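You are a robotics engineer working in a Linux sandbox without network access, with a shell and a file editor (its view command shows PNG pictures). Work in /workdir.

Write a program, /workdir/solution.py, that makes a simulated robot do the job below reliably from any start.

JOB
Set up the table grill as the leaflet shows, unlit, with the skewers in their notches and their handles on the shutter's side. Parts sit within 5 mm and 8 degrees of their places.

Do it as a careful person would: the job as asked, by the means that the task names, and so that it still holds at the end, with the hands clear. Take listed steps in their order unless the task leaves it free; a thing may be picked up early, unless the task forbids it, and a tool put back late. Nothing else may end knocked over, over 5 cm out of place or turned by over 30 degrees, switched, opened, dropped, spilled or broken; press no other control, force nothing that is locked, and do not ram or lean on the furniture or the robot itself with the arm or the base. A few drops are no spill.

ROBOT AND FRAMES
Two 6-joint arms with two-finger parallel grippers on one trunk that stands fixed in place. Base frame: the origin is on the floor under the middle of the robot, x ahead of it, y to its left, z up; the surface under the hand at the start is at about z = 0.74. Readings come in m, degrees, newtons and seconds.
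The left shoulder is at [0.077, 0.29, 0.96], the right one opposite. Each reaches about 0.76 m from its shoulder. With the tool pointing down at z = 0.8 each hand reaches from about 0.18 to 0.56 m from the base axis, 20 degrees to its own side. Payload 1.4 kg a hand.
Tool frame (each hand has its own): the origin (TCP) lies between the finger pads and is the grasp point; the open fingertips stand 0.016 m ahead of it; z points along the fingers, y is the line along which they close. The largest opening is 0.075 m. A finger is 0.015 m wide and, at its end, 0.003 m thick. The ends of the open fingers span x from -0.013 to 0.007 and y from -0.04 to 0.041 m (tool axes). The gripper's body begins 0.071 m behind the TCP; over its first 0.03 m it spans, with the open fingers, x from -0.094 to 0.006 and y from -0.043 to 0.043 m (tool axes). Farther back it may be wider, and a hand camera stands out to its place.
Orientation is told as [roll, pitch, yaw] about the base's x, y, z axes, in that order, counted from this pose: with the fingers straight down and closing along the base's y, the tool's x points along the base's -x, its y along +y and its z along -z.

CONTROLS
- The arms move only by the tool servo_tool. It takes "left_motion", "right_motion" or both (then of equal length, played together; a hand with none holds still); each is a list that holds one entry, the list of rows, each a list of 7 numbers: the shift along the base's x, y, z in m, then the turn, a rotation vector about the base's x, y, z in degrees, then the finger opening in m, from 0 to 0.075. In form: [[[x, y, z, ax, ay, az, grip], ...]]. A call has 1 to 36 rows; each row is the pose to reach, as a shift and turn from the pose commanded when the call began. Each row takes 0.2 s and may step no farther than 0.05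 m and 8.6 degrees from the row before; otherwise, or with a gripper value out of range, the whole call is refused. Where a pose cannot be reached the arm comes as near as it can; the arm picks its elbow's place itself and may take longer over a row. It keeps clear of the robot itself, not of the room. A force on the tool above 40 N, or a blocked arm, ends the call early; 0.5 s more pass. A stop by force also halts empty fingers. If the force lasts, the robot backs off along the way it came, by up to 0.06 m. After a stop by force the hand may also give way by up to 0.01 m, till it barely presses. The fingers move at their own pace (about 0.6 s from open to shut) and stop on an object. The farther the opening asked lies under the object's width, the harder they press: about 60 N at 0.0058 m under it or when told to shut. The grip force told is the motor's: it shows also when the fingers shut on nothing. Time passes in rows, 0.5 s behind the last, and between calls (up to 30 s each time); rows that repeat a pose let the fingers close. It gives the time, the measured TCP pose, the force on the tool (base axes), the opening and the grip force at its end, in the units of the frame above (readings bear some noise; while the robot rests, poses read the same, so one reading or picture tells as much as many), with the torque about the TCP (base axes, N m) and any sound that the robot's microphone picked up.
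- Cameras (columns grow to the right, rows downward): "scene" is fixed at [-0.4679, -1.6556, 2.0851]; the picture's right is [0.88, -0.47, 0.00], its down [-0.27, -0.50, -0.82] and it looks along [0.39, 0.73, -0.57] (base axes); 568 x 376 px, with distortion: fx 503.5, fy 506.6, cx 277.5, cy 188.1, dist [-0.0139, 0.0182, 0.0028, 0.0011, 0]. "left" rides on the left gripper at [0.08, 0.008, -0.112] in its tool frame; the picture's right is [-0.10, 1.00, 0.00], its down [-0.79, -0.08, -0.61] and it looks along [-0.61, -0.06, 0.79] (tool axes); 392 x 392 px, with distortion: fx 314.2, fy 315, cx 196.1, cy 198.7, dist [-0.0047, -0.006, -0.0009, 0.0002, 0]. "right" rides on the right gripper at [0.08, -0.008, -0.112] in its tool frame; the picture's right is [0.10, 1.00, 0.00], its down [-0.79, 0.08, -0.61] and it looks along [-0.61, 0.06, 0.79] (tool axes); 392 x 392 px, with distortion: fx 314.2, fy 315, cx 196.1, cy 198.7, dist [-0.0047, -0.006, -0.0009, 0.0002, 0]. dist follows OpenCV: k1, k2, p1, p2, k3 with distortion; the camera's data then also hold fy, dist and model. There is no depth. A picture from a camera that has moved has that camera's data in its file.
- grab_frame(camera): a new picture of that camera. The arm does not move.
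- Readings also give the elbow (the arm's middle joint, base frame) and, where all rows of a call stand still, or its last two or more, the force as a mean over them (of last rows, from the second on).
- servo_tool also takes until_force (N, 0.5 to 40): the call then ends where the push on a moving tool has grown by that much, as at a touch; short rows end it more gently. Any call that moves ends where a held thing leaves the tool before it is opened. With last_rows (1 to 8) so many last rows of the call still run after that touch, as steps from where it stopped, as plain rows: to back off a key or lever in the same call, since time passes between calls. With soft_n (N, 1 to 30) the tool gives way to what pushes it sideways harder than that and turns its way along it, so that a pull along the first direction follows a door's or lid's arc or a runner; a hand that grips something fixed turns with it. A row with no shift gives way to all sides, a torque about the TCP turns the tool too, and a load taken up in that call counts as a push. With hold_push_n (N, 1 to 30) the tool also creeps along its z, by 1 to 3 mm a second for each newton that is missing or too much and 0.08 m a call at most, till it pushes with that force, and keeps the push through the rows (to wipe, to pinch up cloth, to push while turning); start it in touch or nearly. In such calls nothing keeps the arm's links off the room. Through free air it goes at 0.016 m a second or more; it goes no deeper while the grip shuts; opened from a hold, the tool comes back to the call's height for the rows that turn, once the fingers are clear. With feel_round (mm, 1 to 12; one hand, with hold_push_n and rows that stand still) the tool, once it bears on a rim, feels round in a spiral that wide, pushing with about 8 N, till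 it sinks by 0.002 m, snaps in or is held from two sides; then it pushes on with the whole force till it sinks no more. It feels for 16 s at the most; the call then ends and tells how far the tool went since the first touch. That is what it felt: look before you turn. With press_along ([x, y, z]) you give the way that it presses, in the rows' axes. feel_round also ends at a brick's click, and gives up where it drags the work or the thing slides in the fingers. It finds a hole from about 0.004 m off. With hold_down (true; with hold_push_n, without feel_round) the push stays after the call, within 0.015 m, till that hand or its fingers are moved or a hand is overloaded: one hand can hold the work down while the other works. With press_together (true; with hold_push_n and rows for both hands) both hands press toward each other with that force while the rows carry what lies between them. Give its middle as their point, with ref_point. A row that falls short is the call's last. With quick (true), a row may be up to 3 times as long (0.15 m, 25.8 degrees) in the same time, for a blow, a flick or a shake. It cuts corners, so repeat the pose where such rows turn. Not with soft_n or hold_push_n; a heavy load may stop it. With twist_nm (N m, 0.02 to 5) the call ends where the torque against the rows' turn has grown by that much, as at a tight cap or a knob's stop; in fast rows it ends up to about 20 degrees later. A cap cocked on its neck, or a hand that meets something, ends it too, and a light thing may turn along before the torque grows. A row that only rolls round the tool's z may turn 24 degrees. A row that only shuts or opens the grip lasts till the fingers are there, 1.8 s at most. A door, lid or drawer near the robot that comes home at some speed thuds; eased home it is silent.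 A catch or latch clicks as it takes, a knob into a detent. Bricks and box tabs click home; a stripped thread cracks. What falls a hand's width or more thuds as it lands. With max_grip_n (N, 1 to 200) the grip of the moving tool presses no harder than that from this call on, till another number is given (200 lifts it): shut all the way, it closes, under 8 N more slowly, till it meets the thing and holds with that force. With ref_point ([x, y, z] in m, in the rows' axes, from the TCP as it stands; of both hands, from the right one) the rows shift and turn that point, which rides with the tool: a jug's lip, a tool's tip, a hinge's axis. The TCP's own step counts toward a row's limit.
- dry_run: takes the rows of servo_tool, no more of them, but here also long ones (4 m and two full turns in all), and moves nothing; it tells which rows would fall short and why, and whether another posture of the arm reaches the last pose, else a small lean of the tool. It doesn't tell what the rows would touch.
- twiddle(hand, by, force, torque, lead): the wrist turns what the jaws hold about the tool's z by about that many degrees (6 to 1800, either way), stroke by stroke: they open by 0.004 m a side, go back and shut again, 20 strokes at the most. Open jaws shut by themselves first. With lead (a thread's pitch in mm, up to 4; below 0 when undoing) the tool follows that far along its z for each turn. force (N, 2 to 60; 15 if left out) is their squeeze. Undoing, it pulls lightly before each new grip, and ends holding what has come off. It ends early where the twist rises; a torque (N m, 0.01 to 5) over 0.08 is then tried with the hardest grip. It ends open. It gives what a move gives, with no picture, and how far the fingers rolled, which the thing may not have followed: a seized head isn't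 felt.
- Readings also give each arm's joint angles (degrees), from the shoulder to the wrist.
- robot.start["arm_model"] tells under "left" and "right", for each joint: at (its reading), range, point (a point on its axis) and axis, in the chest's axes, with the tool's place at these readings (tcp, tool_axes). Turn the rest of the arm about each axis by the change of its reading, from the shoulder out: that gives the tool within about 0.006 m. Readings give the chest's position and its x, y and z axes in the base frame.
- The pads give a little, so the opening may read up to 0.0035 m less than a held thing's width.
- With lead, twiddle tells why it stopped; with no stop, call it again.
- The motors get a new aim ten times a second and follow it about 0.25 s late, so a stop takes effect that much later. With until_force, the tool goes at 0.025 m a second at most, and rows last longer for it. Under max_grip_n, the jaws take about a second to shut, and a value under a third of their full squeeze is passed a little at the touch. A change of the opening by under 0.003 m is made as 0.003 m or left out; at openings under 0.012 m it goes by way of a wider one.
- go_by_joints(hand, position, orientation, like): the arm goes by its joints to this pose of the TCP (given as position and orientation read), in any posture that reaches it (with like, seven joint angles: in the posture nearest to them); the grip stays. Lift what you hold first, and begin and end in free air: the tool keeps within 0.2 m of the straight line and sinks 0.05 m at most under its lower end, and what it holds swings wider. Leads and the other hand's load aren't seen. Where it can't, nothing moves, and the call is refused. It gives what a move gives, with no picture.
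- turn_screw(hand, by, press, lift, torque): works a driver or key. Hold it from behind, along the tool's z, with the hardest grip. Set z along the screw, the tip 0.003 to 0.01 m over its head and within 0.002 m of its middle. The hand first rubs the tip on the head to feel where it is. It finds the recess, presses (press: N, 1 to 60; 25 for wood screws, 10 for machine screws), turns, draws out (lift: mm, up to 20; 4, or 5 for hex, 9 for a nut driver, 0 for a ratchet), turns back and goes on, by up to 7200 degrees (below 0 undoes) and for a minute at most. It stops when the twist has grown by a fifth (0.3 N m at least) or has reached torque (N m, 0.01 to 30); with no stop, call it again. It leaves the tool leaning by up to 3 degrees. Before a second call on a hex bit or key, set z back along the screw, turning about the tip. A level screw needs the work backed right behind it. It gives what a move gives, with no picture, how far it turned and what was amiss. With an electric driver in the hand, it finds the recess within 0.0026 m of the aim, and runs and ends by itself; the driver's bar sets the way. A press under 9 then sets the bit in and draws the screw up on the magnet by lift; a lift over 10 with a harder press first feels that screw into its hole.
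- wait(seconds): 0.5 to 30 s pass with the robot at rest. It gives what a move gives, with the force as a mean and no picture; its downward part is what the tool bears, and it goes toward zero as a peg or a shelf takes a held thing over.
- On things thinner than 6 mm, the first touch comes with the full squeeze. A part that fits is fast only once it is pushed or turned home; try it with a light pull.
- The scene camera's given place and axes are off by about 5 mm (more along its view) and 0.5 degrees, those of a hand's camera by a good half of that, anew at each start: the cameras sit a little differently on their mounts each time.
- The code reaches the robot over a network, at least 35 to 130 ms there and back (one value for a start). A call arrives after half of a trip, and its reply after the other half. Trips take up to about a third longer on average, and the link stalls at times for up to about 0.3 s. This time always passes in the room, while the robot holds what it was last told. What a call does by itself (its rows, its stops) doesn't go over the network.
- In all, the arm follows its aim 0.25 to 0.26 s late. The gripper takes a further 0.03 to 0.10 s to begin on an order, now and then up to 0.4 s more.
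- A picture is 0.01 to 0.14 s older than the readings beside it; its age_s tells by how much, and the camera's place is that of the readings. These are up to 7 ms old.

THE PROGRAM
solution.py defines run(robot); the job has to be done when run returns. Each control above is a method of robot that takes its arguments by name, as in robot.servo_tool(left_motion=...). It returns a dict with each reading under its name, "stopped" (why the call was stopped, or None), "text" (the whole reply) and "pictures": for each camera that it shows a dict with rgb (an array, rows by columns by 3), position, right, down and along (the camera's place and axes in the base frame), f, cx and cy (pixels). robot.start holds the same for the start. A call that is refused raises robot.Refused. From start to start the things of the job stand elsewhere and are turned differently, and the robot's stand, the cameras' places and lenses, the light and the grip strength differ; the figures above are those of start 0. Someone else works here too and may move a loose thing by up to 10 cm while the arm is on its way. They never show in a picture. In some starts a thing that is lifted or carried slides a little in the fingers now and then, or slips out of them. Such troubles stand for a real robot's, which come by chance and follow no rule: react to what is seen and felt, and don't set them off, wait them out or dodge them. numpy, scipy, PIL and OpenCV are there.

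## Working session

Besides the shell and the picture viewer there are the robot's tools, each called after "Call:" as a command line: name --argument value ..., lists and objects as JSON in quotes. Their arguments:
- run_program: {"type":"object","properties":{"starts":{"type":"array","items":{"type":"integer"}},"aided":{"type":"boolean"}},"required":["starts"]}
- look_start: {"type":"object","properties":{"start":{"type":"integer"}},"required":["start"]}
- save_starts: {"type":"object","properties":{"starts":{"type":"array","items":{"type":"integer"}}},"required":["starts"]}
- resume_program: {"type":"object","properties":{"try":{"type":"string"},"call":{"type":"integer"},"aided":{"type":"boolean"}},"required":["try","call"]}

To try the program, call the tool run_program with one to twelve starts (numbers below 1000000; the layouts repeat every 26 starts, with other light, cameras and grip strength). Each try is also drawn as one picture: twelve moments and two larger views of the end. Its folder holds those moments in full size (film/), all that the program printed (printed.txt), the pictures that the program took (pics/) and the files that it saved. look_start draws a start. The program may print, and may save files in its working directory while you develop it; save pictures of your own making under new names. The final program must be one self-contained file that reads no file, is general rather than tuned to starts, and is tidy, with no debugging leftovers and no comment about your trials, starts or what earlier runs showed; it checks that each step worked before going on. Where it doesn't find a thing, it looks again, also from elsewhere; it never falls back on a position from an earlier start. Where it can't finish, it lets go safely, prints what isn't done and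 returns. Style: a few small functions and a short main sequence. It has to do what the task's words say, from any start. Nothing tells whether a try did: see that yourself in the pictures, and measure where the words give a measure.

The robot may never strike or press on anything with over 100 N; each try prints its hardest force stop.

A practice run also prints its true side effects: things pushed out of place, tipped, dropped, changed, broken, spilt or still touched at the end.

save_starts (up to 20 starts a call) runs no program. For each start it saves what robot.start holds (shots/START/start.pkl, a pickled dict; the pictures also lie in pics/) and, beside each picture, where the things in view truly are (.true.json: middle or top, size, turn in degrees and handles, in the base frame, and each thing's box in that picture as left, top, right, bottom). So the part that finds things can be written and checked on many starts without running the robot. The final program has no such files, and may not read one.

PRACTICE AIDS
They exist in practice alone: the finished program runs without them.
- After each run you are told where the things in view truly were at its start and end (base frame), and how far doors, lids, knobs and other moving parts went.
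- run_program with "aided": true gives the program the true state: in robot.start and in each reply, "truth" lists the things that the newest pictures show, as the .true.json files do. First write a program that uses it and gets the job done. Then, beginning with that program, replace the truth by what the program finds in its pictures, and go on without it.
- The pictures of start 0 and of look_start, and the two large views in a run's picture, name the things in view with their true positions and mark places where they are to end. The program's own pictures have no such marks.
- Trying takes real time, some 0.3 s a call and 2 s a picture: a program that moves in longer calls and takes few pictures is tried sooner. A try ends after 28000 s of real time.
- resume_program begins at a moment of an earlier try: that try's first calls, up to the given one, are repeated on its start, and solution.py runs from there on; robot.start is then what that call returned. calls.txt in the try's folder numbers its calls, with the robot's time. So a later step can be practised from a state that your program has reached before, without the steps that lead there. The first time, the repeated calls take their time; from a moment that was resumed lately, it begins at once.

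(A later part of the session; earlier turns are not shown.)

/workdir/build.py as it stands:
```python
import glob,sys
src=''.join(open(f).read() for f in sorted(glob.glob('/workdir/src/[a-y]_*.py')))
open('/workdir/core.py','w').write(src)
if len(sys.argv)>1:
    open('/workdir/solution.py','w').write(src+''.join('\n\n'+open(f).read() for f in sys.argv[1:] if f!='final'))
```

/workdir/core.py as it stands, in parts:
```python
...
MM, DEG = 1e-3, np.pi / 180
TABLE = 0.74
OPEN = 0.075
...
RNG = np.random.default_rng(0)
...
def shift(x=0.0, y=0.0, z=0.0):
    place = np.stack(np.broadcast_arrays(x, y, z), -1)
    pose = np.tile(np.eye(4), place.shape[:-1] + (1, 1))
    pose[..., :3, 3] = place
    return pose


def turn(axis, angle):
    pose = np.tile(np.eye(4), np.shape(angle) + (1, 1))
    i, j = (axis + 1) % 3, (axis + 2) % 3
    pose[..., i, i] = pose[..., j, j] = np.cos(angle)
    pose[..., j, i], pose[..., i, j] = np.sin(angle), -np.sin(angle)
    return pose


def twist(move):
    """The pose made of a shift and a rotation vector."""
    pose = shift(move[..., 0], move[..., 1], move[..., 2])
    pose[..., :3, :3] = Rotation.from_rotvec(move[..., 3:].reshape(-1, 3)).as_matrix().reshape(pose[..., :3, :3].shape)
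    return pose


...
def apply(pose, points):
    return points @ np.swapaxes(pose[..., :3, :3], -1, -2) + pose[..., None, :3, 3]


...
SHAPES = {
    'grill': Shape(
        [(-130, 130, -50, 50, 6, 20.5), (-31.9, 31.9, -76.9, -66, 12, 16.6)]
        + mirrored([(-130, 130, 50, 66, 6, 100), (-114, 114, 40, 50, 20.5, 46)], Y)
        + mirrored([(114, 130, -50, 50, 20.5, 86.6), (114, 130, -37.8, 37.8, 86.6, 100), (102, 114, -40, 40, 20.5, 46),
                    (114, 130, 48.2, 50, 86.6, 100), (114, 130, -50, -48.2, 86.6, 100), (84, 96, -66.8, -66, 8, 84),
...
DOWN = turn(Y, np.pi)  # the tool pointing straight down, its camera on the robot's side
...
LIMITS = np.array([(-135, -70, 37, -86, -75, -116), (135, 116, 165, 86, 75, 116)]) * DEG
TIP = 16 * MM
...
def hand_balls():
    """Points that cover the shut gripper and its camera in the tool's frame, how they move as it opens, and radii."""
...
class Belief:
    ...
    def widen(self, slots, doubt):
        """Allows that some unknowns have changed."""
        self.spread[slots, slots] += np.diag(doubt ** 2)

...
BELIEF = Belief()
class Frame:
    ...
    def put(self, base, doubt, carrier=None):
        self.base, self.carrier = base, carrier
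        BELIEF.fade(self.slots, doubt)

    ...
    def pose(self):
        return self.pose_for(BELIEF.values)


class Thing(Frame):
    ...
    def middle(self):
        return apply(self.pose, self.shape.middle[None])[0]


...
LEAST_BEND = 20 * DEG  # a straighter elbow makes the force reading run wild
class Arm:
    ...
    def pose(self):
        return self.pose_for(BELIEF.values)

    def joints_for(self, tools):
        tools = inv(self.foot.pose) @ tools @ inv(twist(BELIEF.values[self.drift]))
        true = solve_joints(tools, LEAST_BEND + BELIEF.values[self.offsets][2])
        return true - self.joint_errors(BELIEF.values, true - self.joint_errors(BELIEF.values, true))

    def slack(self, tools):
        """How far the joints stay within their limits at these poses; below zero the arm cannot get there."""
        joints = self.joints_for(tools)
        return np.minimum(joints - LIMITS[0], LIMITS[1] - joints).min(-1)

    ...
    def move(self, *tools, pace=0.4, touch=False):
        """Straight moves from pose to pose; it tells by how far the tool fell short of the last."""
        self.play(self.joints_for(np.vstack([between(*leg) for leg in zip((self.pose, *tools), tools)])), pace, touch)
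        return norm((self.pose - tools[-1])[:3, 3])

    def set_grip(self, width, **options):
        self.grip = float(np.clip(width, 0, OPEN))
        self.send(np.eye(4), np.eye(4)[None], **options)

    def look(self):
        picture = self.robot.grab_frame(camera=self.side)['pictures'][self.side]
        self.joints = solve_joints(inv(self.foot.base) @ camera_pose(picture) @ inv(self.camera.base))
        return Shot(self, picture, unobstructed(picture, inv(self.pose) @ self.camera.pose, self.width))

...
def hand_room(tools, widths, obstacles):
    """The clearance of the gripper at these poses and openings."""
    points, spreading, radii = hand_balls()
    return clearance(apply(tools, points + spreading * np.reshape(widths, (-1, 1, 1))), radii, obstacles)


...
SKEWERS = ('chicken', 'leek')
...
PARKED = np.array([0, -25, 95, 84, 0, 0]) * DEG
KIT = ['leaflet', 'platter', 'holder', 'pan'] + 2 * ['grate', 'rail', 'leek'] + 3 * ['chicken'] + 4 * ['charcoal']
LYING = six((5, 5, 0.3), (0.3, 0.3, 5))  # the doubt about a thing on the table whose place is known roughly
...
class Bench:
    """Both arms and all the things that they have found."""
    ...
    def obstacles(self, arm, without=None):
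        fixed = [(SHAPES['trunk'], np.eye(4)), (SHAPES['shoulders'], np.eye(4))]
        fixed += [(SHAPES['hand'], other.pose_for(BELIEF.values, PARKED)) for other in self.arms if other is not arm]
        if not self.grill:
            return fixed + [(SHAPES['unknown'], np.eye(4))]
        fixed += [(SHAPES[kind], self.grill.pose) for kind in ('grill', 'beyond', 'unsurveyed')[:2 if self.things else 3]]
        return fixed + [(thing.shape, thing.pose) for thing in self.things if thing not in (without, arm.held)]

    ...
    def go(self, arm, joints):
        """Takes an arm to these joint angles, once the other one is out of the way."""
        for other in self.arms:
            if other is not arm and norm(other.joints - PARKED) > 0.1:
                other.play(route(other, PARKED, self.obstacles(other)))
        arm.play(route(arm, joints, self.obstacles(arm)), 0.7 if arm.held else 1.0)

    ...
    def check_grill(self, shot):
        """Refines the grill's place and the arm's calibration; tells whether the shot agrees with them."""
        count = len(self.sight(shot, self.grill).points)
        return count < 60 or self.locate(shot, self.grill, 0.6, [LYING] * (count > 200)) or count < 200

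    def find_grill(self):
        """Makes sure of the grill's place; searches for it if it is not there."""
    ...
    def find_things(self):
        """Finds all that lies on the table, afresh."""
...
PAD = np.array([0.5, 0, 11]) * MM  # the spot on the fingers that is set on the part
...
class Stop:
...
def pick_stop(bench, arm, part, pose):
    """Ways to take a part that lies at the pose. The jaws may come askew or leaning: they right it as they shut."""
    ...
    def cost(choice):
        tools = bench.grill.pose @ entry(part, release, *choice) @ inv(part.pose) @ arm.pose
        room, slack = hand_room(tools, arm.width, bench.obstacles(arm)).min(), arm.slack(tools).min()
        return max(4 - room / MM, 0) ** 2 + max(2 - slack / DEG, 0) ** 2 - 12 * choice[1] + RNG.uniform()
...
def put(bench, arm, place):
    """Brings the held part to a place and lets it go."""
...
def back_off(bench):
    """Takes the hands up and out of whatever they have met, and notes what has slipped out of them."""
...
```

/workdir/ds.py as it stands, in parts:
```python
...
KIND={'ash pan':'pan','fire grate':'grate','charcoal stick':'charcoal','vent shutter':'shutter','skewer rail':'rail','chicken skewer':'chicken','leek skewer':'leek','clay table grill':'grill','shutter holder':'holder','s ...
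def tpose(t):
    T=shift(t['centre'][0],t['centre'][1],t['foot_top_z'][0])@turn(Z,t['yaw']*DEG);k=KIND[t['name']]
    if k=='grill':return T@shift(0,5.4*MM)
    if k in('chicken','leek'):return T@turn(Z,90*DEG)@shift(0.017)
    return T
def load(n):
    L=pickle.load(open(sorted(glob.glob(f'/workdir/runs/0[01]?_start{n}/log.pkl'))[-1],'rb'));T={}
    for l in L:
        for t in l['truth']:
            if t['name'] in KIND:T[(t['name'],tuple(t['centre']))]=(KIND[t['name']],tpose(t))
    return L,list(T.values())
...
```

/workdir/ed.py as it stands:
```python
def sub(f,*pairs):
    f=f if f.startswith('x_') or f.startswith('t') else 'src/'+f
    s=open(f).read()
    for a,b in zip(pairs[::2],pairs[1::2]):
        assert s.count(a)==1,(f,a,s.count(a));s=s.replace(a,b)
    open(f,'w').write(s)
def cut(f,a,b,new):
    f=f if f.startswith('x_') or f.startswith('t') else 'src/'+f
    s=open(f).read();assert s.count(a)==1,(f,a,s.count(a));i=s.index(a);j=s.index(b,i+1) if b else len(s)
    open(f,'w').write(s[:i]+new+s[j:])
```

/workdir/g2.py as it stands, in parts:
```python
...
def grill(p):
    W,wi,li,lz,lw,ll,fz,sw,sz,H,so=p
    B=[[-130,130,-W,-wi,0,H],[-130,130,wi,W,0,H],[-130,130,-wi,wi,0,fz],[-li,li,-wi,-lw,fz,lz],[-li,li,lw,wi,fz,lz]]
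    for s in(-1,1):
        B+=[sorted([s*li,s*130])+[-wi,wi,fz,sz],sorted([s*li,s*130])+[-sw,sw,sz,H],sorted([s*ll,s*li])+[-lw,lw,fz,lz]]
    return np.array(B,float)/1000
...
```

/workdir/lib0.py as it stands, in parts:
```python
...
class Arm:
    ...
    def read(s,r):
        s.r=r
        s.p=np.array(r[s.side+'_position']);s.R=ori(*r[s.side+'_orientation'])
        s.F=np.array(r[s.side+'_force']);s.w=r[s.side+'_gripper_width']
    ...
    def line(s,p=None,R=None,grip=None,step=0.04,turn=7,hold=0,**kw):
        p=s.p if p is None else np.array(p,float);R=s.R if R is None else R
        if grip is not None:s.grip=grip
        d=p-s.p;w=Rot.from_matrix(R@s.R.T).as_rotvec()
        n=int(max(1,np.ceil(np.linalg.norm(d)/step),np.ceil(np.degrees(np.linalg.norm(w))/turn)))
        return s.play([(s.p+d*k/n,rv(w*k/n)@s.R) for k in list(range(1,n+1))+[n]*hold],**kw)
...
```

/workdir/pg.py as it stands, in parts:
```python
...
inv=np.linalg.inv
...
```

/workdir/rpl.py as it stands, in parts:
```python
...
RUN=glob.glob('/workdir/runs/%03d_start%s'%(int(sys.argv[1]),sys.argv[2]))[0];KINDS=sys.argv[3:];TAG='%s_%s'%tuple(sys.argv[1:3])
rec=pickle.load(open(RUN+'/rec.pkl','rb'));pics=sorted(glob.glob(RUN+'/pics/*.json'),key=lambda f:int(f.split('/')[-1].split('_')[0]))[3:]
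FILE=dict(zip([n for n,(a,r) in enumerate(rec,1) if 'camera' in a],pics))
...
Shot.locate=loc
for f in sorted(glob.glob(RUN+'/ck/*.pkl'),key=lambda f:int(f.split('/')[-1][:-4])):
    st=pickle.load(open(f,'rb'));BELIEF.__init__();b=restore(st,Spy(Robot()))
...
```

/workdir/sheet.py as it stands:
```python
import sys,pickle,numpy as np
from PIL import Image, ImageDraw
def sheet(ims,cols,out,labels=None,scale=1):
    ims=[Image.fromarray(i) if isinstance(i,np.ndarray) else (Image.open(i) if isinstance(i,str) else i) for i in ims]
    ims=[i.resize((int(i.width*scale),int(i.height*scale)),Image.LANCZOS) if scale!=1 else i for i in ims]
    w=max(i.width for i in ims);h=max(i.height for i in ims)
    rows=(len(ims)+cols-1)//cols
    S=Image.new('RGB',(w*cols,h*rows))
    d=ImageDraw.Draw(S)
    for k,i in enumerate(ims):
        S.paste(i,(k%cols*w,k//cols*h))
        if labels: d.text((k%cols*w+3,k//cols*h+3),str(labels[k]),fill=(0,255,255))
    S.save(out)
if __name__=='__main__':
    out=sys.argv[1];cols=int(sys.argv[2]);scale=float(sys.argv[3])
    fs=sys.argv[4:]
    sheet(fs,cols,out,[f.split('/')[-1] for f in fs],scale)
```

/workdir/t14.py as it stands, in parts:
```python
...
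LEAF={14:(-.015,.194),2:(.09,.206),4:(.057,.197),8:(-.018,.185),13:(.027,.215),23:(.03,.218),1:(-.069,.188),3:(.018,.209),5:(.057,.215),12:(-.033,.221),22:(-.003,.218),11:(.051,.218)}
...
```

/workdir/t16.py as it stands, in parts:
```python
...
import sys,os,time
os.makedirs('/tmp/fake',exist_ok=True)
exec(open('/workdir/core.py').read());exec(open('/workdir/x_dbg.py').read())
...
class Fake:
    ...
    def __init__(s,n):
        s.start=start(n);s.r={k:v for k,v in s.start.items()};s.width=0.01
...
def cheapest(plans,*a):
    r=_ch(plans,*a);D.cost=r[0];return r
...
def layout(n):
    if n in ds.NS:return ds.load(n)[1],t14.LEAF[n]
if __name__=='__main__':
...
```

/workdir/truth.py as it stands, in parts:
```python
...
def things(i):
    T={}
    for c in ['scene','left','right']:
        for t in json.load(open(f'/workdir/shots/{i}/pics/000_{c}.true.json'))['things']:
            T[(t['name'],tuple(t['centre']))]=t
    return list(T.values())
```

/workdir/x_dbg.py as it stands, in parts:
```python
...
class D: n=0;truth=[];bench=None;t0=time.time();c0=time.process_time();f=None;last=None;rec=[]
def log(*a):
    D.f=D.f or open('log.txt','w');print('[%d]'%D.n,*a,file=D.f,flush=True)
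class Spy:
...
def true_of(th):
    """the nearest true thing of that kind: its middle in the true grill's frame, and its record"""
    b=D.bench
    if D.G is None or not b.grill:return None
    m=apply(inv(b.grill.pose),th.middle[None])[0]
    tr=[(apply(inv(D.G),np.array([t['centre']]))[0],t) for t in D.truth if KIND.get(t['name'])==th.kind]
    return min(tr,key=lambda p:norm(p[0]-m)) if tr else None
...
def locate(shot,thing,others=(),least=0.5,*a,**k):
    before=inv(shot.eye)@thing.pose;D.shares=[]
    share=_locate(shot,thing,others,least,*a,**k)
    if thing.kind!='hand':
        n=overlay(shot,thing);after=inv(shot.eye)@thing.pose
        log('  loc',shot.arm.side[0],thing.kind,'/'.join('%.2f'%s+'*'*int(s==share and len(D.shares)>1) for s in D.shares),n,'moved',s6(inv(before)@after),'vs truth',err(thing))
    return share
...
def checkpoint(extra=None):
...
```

```bash
cd /workdir && cat ds.py cam.py lay.py; head -c 1500 t14.py; ls shots | head -40; ls runs | tail -30; ps aux | grep python | head
```

```text
from core import *
import pickle,glob
from sheet import sheet
from pg import draw
np.set_printoptions(precision=3,suppress=True,linewidth=170)
KIND={'ash pan':'pan','fire grate':'grate','charcoal stick':'charcoal','vent shutter':'shutter','skewer rail':'rail','chicken skewer':'chicken','leek skewer':'leek','clay table grill':'grill','shutter holder':'holder','skewer platter':'platter'}
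def tpose(t):
    T=shift(t['centre'][0],t['centre'][1],t['foot_top_z'][0])@turn(Z,t['yaw']*DEG);k=KIND[t['name']]
    if k=='grill':return T@shift(0,5.4*MM)
    if k in('chicken','leek'):return T@turn(Z,90*DEG)@shift(0.017)
    return T
def load(n):
    L=pickle.load(open(sorted(glob.glob(f'/workdir/runs/0[01]?_start{n}/log.pkl'))[-1],'rb'));T={}
    for l in L:
        for t in l['truth']:
            if t['name'] in KIND:T[(t['name'],tuple(t['centre']))]=(KIND[t['name']],tpose(t))
    return L,list(T.values())
NS=[14,1,2,3,4,5,8,12,13,22,23,11]
import numpy as np,pickle
def ray(p,u,v):
    d=np.array(p['right'])*(u-p['cx'])/p['f']+np.array(p['down'])*(v-p['cy'])/p['fy']+np.array(p['along'])
    return d
def hit(p,u,v,z):
    d=ray(p,u,v);o=np.array(p['position']);return o+d*(z-o[2])/d[2]
def proj(p,X):
    X=np.asarray(X,float)-np.array(p['position'])
    z=X@np.array(p['along'])
    return np.stack([p['cx']+p['f']*(X@np.array(p['right']))/z,p['cy']+p['fy']*(X@np.array(p['down']))/z],-1)
def start(i): return pickle.load(open(f'/workdir/shots/{i}/start.pkl','rb'))
# true layouts from all that was saved
import json,glob,pickle,os
from ds import *
import t14
def layout(n):
    T={}
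    def add(t):
        if t['name'] in KIND and not any(k==KIND[t['name']] and norm(np.subtract(c,t['centre']))<.012 for k,c in T):T[KIND[t['name']],tuple(t['centre'])]=tpose(t)
    for f in glob.glob('/workdir/shots/%d/pics/*.true.json'%n)+glob.glob('/workdir/shots/%d/pics/*.true.json'%(n+26)):
        for t in json.load(open(f))['things']:add(t)
    if n in NS:
        for l in load(n)[0]:
            for t in l['truth']:add(t)
    L=[(k,p) for (k,_),p in T.items()]
    return L,t14.LEAF.get(n,(0,.2))
if __name__=='__main__':
    for n in range(26):
        L,_=layout(n);g=[p for k,p in L if k=='grill'];print(n,len(L),g and g[0][:2,3],dict(Counter(KIT+['grill','shutter'])-Counter([k for k,_ in L]+['leaflet'])))
from ds import *
import time,sys
from cam import start
PLACES=[('shutter',shift(0,-70.2*MM,16.6*MM)),('pan',shift(0,0,20.5*MM))]+[('grate',shift(x*MM,0,46*MM)) for x in(-56,56)]+[('charcoal',shift(x*MM,y*MM,51.3*MM)) for y in(23.5,-23.5) for x in(-56,56)]+[('rail',shift(0,y*MM,86.6*MM)) for y in(43,-43)]+[(k,shift(x*MM,0,95.6*MM)@turn(Z,90*DEG)) for k,x in zip(['chicken','leek']*3,range(-88,89,44))]
LEAF={14:(-.015,.194),2:(.09,.206),4:(.057,.197),8:(-.018,.185),13:(.027,.215),23:(.03,.218),1:(-.069,.188),3:(.018,.209),5:(.057,.215),12:(-.033,.221),22:(-.003,.218),11:(.051,.218)}
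def bench(n):
    L,T=load(n)
    class R:start=start(n)
    BELIEF.__init__();b=Bench(R)
    for k,p in T:
        t=Thing(k,p,LYING)
        if k=='grill':b.grill=t
        else:b.things.append(t)
    b.things.append(Thing('leaflet',b.grill.pose@shift(*LEAF[n])@turn(X,-30*DEG),LYING))
    return b
if __name__=='__main__':
  for n in map(int,sys.argv[1:]):
    b=bench(n);out=[];t0=time.time()
    for kind,P in PLACES:
        sp,ho,w,c=grips(kind);res=[]
        for a in b.arms:
            parts=[t for t in b.things if t.kind==kind and not t.carrier]
            for part in parts:
                pl=place_stop(b,a,part,b.grill.pose@P,sp@ho,w);pk=pick_stop(b,a,part,part.pose)
                cost,g=cheapest(pk,pl);res.append((cost,a.side[0],part,pk.costs[g].min(),pl,pk))
        cost,s,part,c1,pl,pk=min(res,key=lambda r:r[0])
        extra=''
        if cost>7:extra='[pick %.1f place %.1f @%.2f,%.2f0
1
10
11
12
13
14
15
16
17
18
19
2
20
21
22
23
24
25
26
27
3
4
5
6
7
8
9
016_start3
016_start4
016_start6
016_start7
017_start0
017_start1
017_start10
017_start12
017_start13
017_start14
017_start22
017_start3
017_start4
017_start5
017_start6
017_start8
018_start0
018_start6
019_start33
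019_start35
019_start36
019_start41
019_start42
019_start43
019_start44
019_start45
019_start46
019_start47
019_start50
019_start51
agent     6699  0.0  0.0   3660  2408 ?        S    09:52   0:00 xargs -P2 -I{} python rpl.py 19 {} chicken leek
agent     6842  0.0  0.0   4320  2664 ?        S    09:54   0:00 grep python
```

View /workdir/start0/pics/000_scene.png

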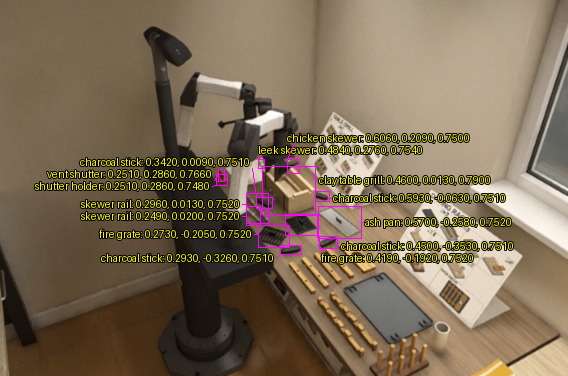

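```bash
cd /workdir && export OMP_NUM_THREADS=1 && cat > mklay.py <<'E'
# all 26 layouts, from the first sightings in the runs
import json,glob,pickle,os,re
from ds import *
import t14
from collections import Counter
LAY={}
for n in range(26):
    best=None
    for d in sorted(glob.glob('runs/*_start*')):
        s=int(d.split('start')[1])
        if s%26!=n:continue
        T={}
        def add(t):
            if t['name'] in KIND and not any(k==KIND[t['name']] and norm(np.subtract(c,t['centre']))<.012 for k,c in T):T[KIND[t['name']],tuple(t['centre'])]=tpose(t)
        for f in glob.glob('/workdir/shots/%d/pics/*.true.json'%n):
            for t in json.load(open(f))['things']:add(t)
        leaf=None
        if os.path.exists(d+'/rec.pkl') and glob.glob(d+'/ck/*.pkl'):
            ck=min(glob.glob(d+'/ck/*.pkl'),key=lambda f:int(os.path.basename(f)[:-4]));st=pickle.load(open(ck,'rb'))
            for a,r in pickle.load(open(d+'/rec.pkl','rb'))[:st['n']]:
                for t in r.get('truth',[]):add(t)
            P={k:f[1]@twist(st['v'][f[0]]) for k,f in st['things']}
            if 'leaflet' in P:leaf=(inv(P['grill'])@P['leaflet'])[:2,3]
        elif os.path.exists(d+'/log.pkl'):
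            try:
                for l in pickle.load(open(d+'/log.pkl','rb')):
                    for t in l['truth']:add(t)
            except Exception as e:pass
        if leaf is None:leaf=t14.LEAF.get(n)
        L=[(k,p) for (k,_),p in T.items()]
        c=Counter([k for k,_ in L]+['leaflet']);want=Counter(KIT+['grill','shutter'])
        bad=sum(((c-want)+(want-c)).values())+(leaf is None)
        if best is None or bad<best[0]:best=(bad,d,L,leaf,dict(want-c),dict(c-want))
    if best is None:print(n,'none');continue
    LAY[n]=best[2:4];print(n,best[0],best[1],best[3] is not None and np.round(best[3],3),best[4],best[5])
pickle.dump(LAY,open('layouts.pkl','wb'))
E
python mklay.py
```

```text
0 0 runs/018_start0 [0.012 0.209] {} {}
1 0 runs/010_start1 [-0.069  0.188] {} {}
2 0 runs/010_start2 [0.09  0.206] {} {}
3 0 runs/010_start3 [0.018 0.209] {} {}
4 0 runs/010_start4 [0.057 0.197] {} {}
5 0 runs/010_start5 [0.057 0.215] {} {}
6 0 runs/018_start6 [0.003 0.215] {} {}
7 0 runs/019_start33 [-0.069  0.191] {} {}
8 0 runs/010_start8 [-0.018  0.185] {} {}
9 0 runs/019_start35 [-0.018  0.215] {} {}
10 0 runs/019_start36 [-0.018  0.215] {} {}
11 0 runs/010_start11 [0.051 0.218] {} {}
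12 0 runs/010_start12 [-0.033  0.221] {} {}
13 0 runs/010_start13 [0.027 0.215] {} {}
14 0 runs/009_start14 [-0.015  0.194] {} {}
15 0 runs/019_start41 [0.018 0.191] {} {}
16 0 runs/019_start42 [0.036 0.215] {} {}
17 0 runs/019_start43 [0.042 0.203] {} {}
18 0 runs/019_start44 [0.069 0.209] {} {}
19 0 runs/019_start45 [-0.036  0.182] {} {}
20 0 runs/019_start46 [0.039 0.206] {} {}
21 0 runs/019_start47 [0.006 0.179] {} {}
22 0 runs/010_start22 [-0.003  0.218] {} {}
23 0 runs/010_start23 [0.03  0.218] {} {}
24 0 runs/019_start50 [-0.     0.215] {} {}
25 0 runs/019_start51 [0.186 0.02 ] {} {}
```

```bash
cd /workdir && export OMP_NUM_THREADS=1 && cat > drawlay.py <<'E'
from ds import *
import sys
from PIL import Image,ImageDraw
LAY=pickle.load(open('layouts.pkl','rb'))
ns=list(map(int,sys.argv[1:]));S=420;W=420;H=330
im=Image.new('RGB',(W*3,H*((len(ns)+2)//3)),'white');d=ImageDraw.Draw(im)
COL=dict(grill='brown',pan='gray',grate='black',charcoal='blue',rail='purple',chicken='red',leek='green',holder='orange',shutter='orange',platter='cyan',leaflet='pink')
for i,n in enumerate(ns):
    ox,oy=W*(i%3),H*(i//3)
    def px(p):return (ox+(0.58-p[1])*S,oy+(0.88-p[0])*S)
    L,leaf=LAY[n];G=[p for k,p in L if k=='grill'][0]
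    for k,p in L+[('leaflet',G@shift(*leaf))]:
        f=apply(p,SHAPES[k].foot)[[0,1,3,2]];d.polygon([px(q) for q in f],outline=COL[k])
        if k in SKEWERS:q=px(apply(p,np.array([[-.09,0,0]]))[0]);d.ellipse((q[0]-2,q[1]-2,q[0]+2,q[1]+2),fill=COL[k])
    for s in(1,-1):
        for r in(.5,.6):
            d.line([px((0.06+r*np.cos(a),s*.3+r*np.sin(a))) for a in np.linspace(-1.2,1.2,30) if -.42<s*.3+r*np.sin(a)<.58],fill=(200,200,200))
    d.text((ox+3,oy+3),str(n),fill='black');d.rectangle((ox,oy,ox+W,oy+H),outline='black')
im.save('view/a.png')
E
python drawlay.py 1 8 11 13 16 23 24 9 18
```

```text
(no output)
```

View /workdir/view/a.png

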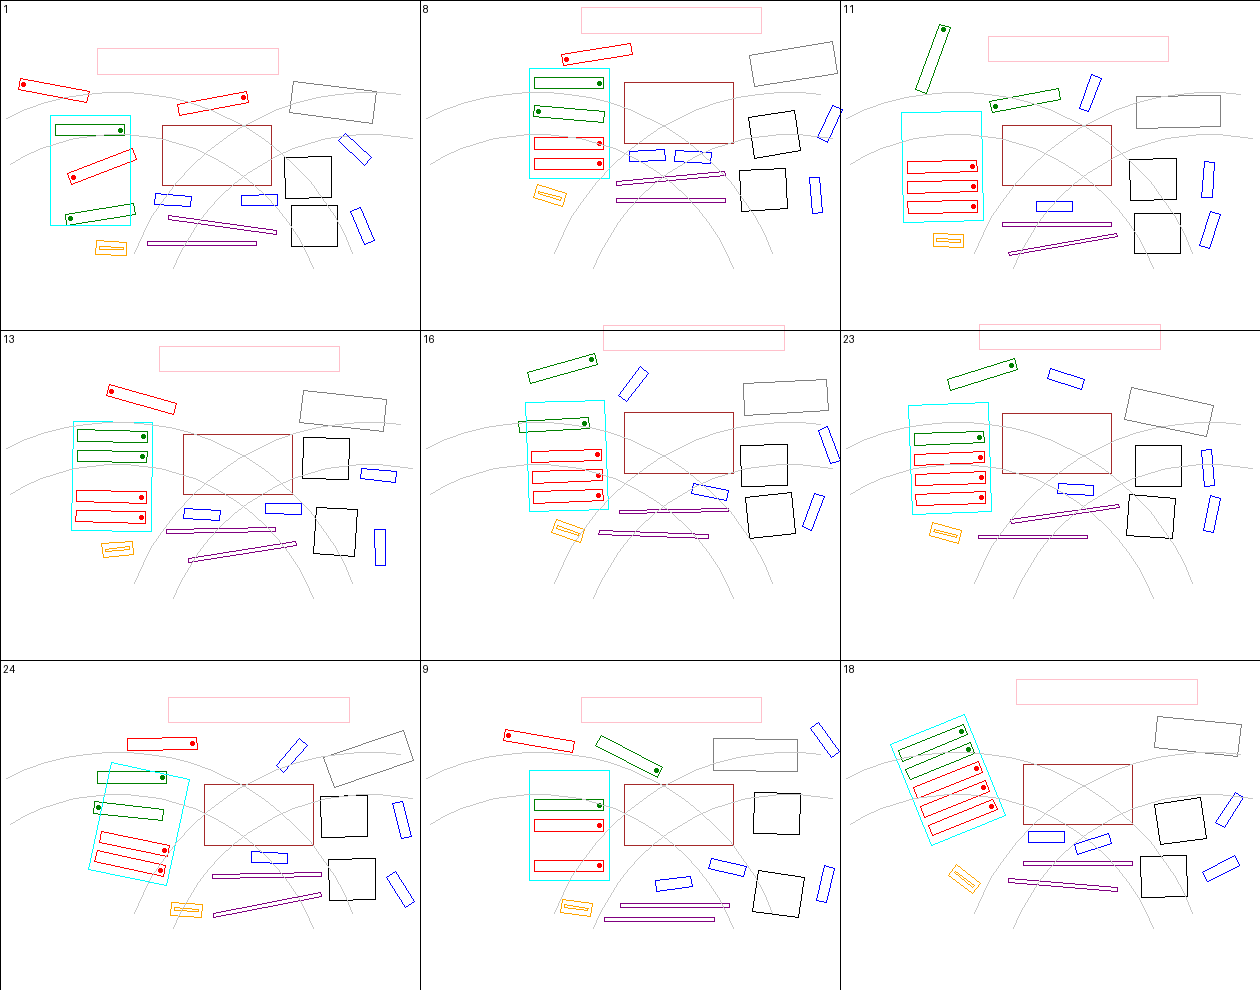

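```bash
cd /workdir && export OMP_NUM_THREADS=1 && python - <<'E'
import pickle,numpy as np
L=pickle.load(open('layouts.pkl','rb'));L[25]=(L[25][0],np.array([0,.2]));pickle.dump(L,open('layouts.pkl','wb'))
E
PYTHONPATH=. python - <<'E'
from ed import *
sub('t16.py',"    if n in ds.NS:return ds.load(n)[1],t14.LEAF[n]","    return pickle.load(open('/workdir/layouts.pkl','rb'))[n]")
E
cat > far.py <<'E'
# the cheapest pick of every part, with all loose parts but the fixed ones taken away
import sys
exec(open('/workdir/t16.py').read().split("if __name__")[0])
def bench(n):
    global R
    os.chdir('/workdir');R=Fake(n);BELIEF.__init__();T,leaf=layout(n);b=Bench(Spy(R));os.chdir('/tmp/fake')
    for k,p in T:
        t=Thing(k,p,LYING)
        if k=='grill':b.grill=t
        else:b.things.append(t)
    b.things.append(Thing('leaflet',b.grill.pose@shift(*leaf)@turn(X,-30*DEG),LYING))
    return b
ORDER=['shutter','pan','grate','charcoal','rail','chicken','leek']
if __name__=='__main__':
  for n in range(26):
    b=bench(n);all_=b.things;out=[]
    for part in all_:
        if part.kind not in ORDER:continue
        b.things=[t for t in all_ if t is part or t.kind not in ORDER or (ORDER.index(t.kind)>ORDER.index(part.kind) and part.kind!='chicken')]
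        try:c=cheapest([[(pick_stop(b,a,part,part.pose),)] for a in b.arms])[0]
        except Trouble:c=np.inf
        if c>6:
            m=part.middle;a=min(b.arms,key=lambda a:norm(m-a.foot.base[:3,3]));d=(m-a.foot.base[:3,3])[:2]
            out.append('%s %.1f r%.3f a%d'%(part.kind,c,norm(d),(np.arctan2(part.pose[Y,X],part.pose[X,X])-np.arctan2(d[1],d[0]))/DEG%180))
    print(n,'%.2f'%b.grill.pose[0,3],' | '.join(out),flush=True)
E
python build.py; time python far.py
```

```text
0 0.47 
1 0.52 chicken inf r0.617 a122
2 0.47 
3 0.52 leek 11.1 r0.644 a104
4 0.47 
5 0.52 charcoal 6.0 r0.601 a169
6 0.47 
7 0.52 
8 0.62 leek 7.0 r0.627 a96 | chicken inf r0.704 a110
9 0.52 chicken 6.8 r0.627 a80 | leek inf r0.629 a82
10 0.47 
11 0.52 charcoal inf r0.662 a133 | leek inf r0.603 a116
12 0.42 
13 0.57 chicken inf r0.656 a78
14 0.39 
15 0.52 charcoal inf r0.632 a62
16 0.62 charcoal inf r0.728 a160 | leek inf r0.731 a110
17 0.47 leek 12.5 r0.646 a82
18 0.57 
19 0.47 
20 0.47 
21 0.47 
22 0.43 charcoal 6.7 r0.618 a85
23 0.62 charcoal inf r0.749 a93 | leek inf r0.716 a111
24 0.52 charcoal inf r0.621 a120 | chicken 6.9 r0.629 a100
25 0.47 
real	1m4.739s
user	1m1.896s
sys	0m2.737s
```

```bash
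cd /workdir && export OMP_NUM_THREADS=1 && cat > far2.py <<'E'
import sys
exec(open('/workdir/far.py').read().split("if __name__=='__main__':\n  for n in range")[0])
CAM=float(sys.argv[1])*MM;LEAST_BEND=float(sys.argv[2])*DEG;LIMITS[0,2]=LEAST_BEND+17*DEG
pts,spr,rad=hand_balls();rad[rad==0.028]=CAM
HARD=[(1,'chicken'),(8,'chicken'),(9,'leek'),(11,'charcoal'),(11,'leek'),(13,'chicken'),(15,'charcoal'),(16,'charcoal'),(16,'leek'),(23,'charcoal'),(23,'leek'),(24,'charcoal')]
N=120000
for n,kind in HARD:
    b=bench(n);all_=b.things
    def farness(p):return min(norm((p.middle-a.foot.base[:3,3])[:2]) for a in b.arms)+.2*(abs(apply(inv(b.grill.pose),p.middle[None])[0,0])<.2)*(p.middle[0]>b.grill.pose[0,3])
    part=max((t for t in all_ if t.kind==kind),key=farness)
    b.things=[t for t in all_ if t is part or t.kind not in ORDER or (ORDER.index(t.kind)>ORDER.index(part.kind) and part.kind!='chicken')]
    out=[]
    modes=[('pinch',-30,30,11,27),('touch',-35,35,21,0)]+([('handle',-97,-75,10.5,9),('touchend',-98,-40,12,0),('touchtip',40,64,12,0)] if kind in SKEWERS else [('end',30,38,11,22),('end',-38,-30,11,22)])
    for name,x0,x1,z,w in modes:
        best=None;cnt=0
        for arm in b.arms:
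            x=RNG.uniform(x0,x1,N)*MM
            if w:
                skew,lean,tilt=RNG.uniform((-50,-50,-50),(50,50,65),(N,3)).T*DEG;flip=RNG.integers(2,size=N)*np.pi
                tools=part.pose@shift(x,0,z*MM+abs(np.sin(lean))*w*MM/4)@turn(Z,flip+skew)@turn(X,lean)@turn(Y,-tilt)@DOWN@shift(*-PAD)
                op=(w*MM/np.cos(skew)+(7+.3*abs(skew)/DEG)*MM).clip(0,OPEN);cost=np.hypot(skew,lean)/DEG
            else:
                az,tilt,roll=RNG.uniform((-90,0,-120),(90,80,120),(N,3)).T*DEG
                tools=shift(*apply(part.pose,np.c_[x,0*x,0*x+z*MM]).T)@turn(Z,az)@turn(Y,-tilt)@turn(Z,roll)@DOWN@shift(0,0,-TIP);op=0*x;cost=tilt/DEG;skew,lean=az,roll
            ok=np.flatnonzero(arm.slack(tools)>0)[:4000]
            if not len(ok):continue
            room=hand_room(tools[ok],op[ok],b.obstacles(arm,part));ok=ok[room>2.5*MM];cnt+=len(ok)
            if len(ok):
                i=ok[cost[ok].argmin()]
                if best is None or cost[i]<best[0]:best=(cost[i],'%s x%d s%d l%d t%d'%(arm.side[0],x[i]/MM,skew[i]/DEG,lean[i]/DEG,tilt[i]/DEG))
        out.append('%s %d %s'%(name,cnt,best[1] if best else ''))
    print(n,kind,' | '.join(out),flush=True)
E
(python far2.py 20 20 > /tmp/a.txt &) ; python far2.py 20 10 > /tmp/b.txt; sleep 5; cat /tmp/a.txt; echo; cat /tmp/b.txt
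```

```text
1 chicken pinch 0  | touch 5 l x-7 s-41 l47 t34 | handle 0  | touchend 10 l x-64 s-25 l30 t36 | touchtip 11 l x61 s-70 l119 t42
8 chicken pinch 0  | touch 468 l x-26 s0 l101 t40 | handle 0  | touchend 1191 l x-84 s-21 l-100 t34 | touchtip 0 
9 leek pinch 0  | touch 600 l x30 s-11 l114 t21 | handle 0  | touchend 29 l x-43 s-55 l116 t34 | touchtip 1058 l x54 s-34 l-92 t25
11 charcoal pinch 0  | touch 90 r x-18 s18 l-98 t36 | end 0  | end 3 r x-35 s45 l2 t52
11 leek pinch 0  | touch 65 l x-34 s-33 l60 t29 | handle 81 l x-76 s1 l2 t48 | touchend 352 l x-92 s0 l98 t9 | touchtip 16 l x46 s-11 l27 t33
13 chicken pinch 1 l x-14 s-49 l2 t52 | touch 1427 l x20 s-28 l-97 t26 | handle 0  | touchend 1631 l x-44 s-2 l111 t29 | touchtip 458 l x45 s-5 l114 t25
15 charcoal pinch 0  | touch 1 r x-22 s54 l-61 t43 | end 0  | end 0 
16 charcoal pinch 0  | touch 22 l x34 s-21 l113 t41 | end 0  | end 0 
16 leek pinch 0  | touch 1392 l x26 s6 l110 t44 | handle 0  | touchend 112 l x-46 s8 l98 t57 | touchtip 913 l x58 s-12 l-106 t42
23 charcoal pinch 0  | touch 0  | end 0  | end 0 
23 leek pinch 0  | touch 480 l x30 s15 l103 t40 | handle 0  | touchend 0  | touchtip 979 l x59 s11 l107 t36

1 chicken pinch 0  | touch 10 l x17 s-39 l44 t27 | handle 0  | touchend 16 l x-53 s-26 l34 t33 | touchtip 14 l x61 s-70 l119 t42
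8 chicken pinch 0  | touch 518 l x-26 s-28 l-96 t38 | handle 0  | touchend 1275 l x-91 s-17 l-91 t34 | touchtip 1 l x48 s-15 l116 t48
9 leek pinch 0  | touch 645 l x30 s-11 l114 t21 | handle 0  | touchend 42 l x-46 s-52 l118 t28 | touchtip 1117 l x47 s-14 l113 t21
11 charcoal pinch 0  | touch 125 r x-31 s16 l-110 t33 | end 0  | end 3 r x-33 s47 l1 t47
11 leek pinch 0  | touch 85 l x-32 s0 l9 t24 | handle 89 l x-76 s1 l2 t48 | touchend 395 l x-69 s-21 l96 t13 | touchtip 37 l x46 s-17 l46 t30
13 chicken pinch 1 l x-14 s-49 l2 t52 | touch 1475 l x1 s-5 l-119 t24 | handle 1 l x-85 s-49 l0 t46 | touchend 1723 l x-59 s-15 l-104 t27 | touchtip 510 l x41 s-9 l118 t23
15 charcoal pinch 0  | touch 4 r x24 s47 l-45 t33 | end 0  | end 0 
16 charcoal pinch 0  | touch 29 l x32 s-26 l119 t40 | end 0  | end 0 
16 leek pinch 0  | touch 1497 l x29 s9 l104 t43 | handle 0  | touchend 320 l x-48 s7 l105 t52 | touchtip 1005 l x62 s5 l113 t38
23 charcoal pinch 0  | touch 0  | end 0  | end 0 
23 leek pinch 0  | touch 550 l x21 s-4 l-113 t38 | handle 0  | touchend 2 l x-49 s-7 l114 t47 | touchtip 1067 l x49 s9 l109 t35
24 charcoal pinch 1 r x-8 s47 l-1 t32 | touch 184 r x21 s22 l-114 t21 | end 0  | end 0 
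```

```bash
cd /workdir && export OMP_NUM_THREADS=1 && cat > x_tow.py <<'E'
LAYOUT_TESTS={}
def tpose(t,kind):
    T=shift(t['centre'][0],t['centre'][1],t['foot_top_z'][0])@turn(Z,t['yaw']*DEG)
    return T@turn(Z,90*DEG)@shift(0.017) if kind in SKEWERS else T
def true_pose(bench,part):
    t=true_of(part);return bench.grill.pose@inv(D.G)@tpose(t[1],part.kind),t[1]['tilt']
def tow_test(bench,arm,part,x,d,yaw,depth,off=0,z=None):
    """press at x along the part, drag by d (part frame)"""
    N=40000;az,tilt,roll=RNG.uniform((-60,0,-120),(60,60,120),(N,3)).T*DEG
    R=turn(Z,az)@turn(Y,-tilt)@turn(Z,roll)@DOWN
    c=apply(R,np.array([(a,b,16) for a in(-5,6) for b in(-2.5,2.5)])*MM);w=np.exp(-(c[...,2]-c[...,2].min(1,keepdims=True))/(1.5*MM));low=(c*w[...,None]).sum(1)/w.sum(1)[:,None]
    low[:,2]=c[...,2].min(1)
    spot=apply(part.pose,np.array([[x,off,z or 22]])*MM)[0];d=part.pose[:3,:3]@np.r_[d,0]*MM
    tools=shift(*(spot-low).T)@R
    ends=shift(*(spot+d))@turn(Z,yaw*DEG)@shift(*-spot)@tools
    ok=np.flatnonzero((arm.slack(tools)>1*DEG)&(arm.slack(ends)>1*DEG)&(arm.slack(shift(z=.03)@tools)>0))[:3000]
    ob=bench.obstacles(arm,part)
    ok=ok[(hand_room(tools[ok],0,ob)>3*MM)&(hand_room(ends[ok],0,ob)>3*MM)&(hand_room(shift(z=4*MM)@tools[ok],0,[(part.shape,part.pose)])>0)]
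    if not len(ok):print('  no touch');return
    i=ok[tilt[ok].argmin()];tool,end=tools[i],ends[i];rel=inv(part.pose)@tool;rele=inv(part.pose)@end
    arm.set_grip(0,max_grip_n=30)
    bench.go(arm,arm.joints_for(shift(z=.03)@tool))
    shot=arm.look();bench.check_grill(shot);BELIEF.widen(part.slots,LYING/2);bench.locate(shot,part,0.6,[3*LYING]);P0,_=true_pose(bench,part)
    tool,end=part.pose@rel,part.pose@rele
    arm.move(shift(z=8*MM)@tool);arm.move(shift(z=2*MM)@tool);f0=arm.force
    arm.move(shift(z=-depth*MM)@tool,pace=.15,touch=True);f1=arm.force;h1=(arm.pose-tool)[:3,3]*1000
    arm.look()
    arm.move(shift(z=-depth*MM)@end,pace=.2,touch=True);f2=arm.force;h2=(arm.pose-end)[:3,3]*1000
    arm.look()
    arm.move(shift(z=.03)@arm.pose);arm.look()
    P1,t=true_pose(bench,part);m=inv(P0)@P1;p=np.array([[x,0,0]])*MM
    print(' ',part.kind,'x',x,'d',np.round(d@part.pose[:3,:3]*1000)[:2],'yaw',yaw,'dep',depth,'off',off,'a/t/r %d %d %d'%(az[i]/DEG,tilt[i]/DEG,roll[i]/DEG),'-> pt',((apply(m,p)-p)[0,:2]*1000).round(),'rot %.0f tilt %d'%(np.arctan2(m[1,0],m[0,0])/DEG,t),'h %.1f %.1f'%(h1[2],h2[2]),'F',(f1-f0).round(),(f2-f0).round())
    if part.kind=='charcoal':P1=shift(*P1[:2,3],TABLE)@turn(Z,np.arctan2(P1[1,0],P1[0,0]))
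    part.put(P1,LYING/2)
def run(robot):
    robot=Spy(robot);bench=Bench(robot)
    bench.find_grill();bench.find_things();checkpoint()
    def far(kinds):return max((t for t in bench.things if t.kind in kinds),key=lambda p:min(norm((p.middle-a.foot.base[:3,3])[:2]) for a in bench.arms))
    def near(p):return min(bench.arms,key=lambda a:norm(p.middle-a.foot.base[:3,3]))
    def inward(p):return np.sign(p.pose[:2,1]@(near(p).foot.base[:2,3]-p.middle[:2]))
    def away(p):return np.sign(p.pose[:2,0]@(p.middle[:2]-bench.grill.middle[:2]))
    s=far(SKEWERS);c=far(['charcoal']);i,a=inward(s),away(s)
    tests=[(s,23.5*a,(30*a,0),0,5),(s,0,(0,15*i),0,5),(s,0,(30*a,0),20*a*i,8),(s,23.5*a,(0,25*i),0,5),(s,58 if a>0 else -88,(0,30*i),0,1,-8*i,5)]
    i,a=inward(c),away(c)
    tests+=[(c,25*a,(30*a,0),0,5),(c,0,(0,20*i),0,5),(c,25*a,(0,20*i),0,5,-8*i,20)]
    for p,*t in tests:
        try:tow_test(bench,near(p),p,*t)
        except Trouble as e:print('  trouble',e);back_off(bench)
    for a in bench.arms:bench.go(a,PARKED)
E
python build.py x_dbg.py x_tow.py && python -c "import solution"
```

```text
(no output)
```

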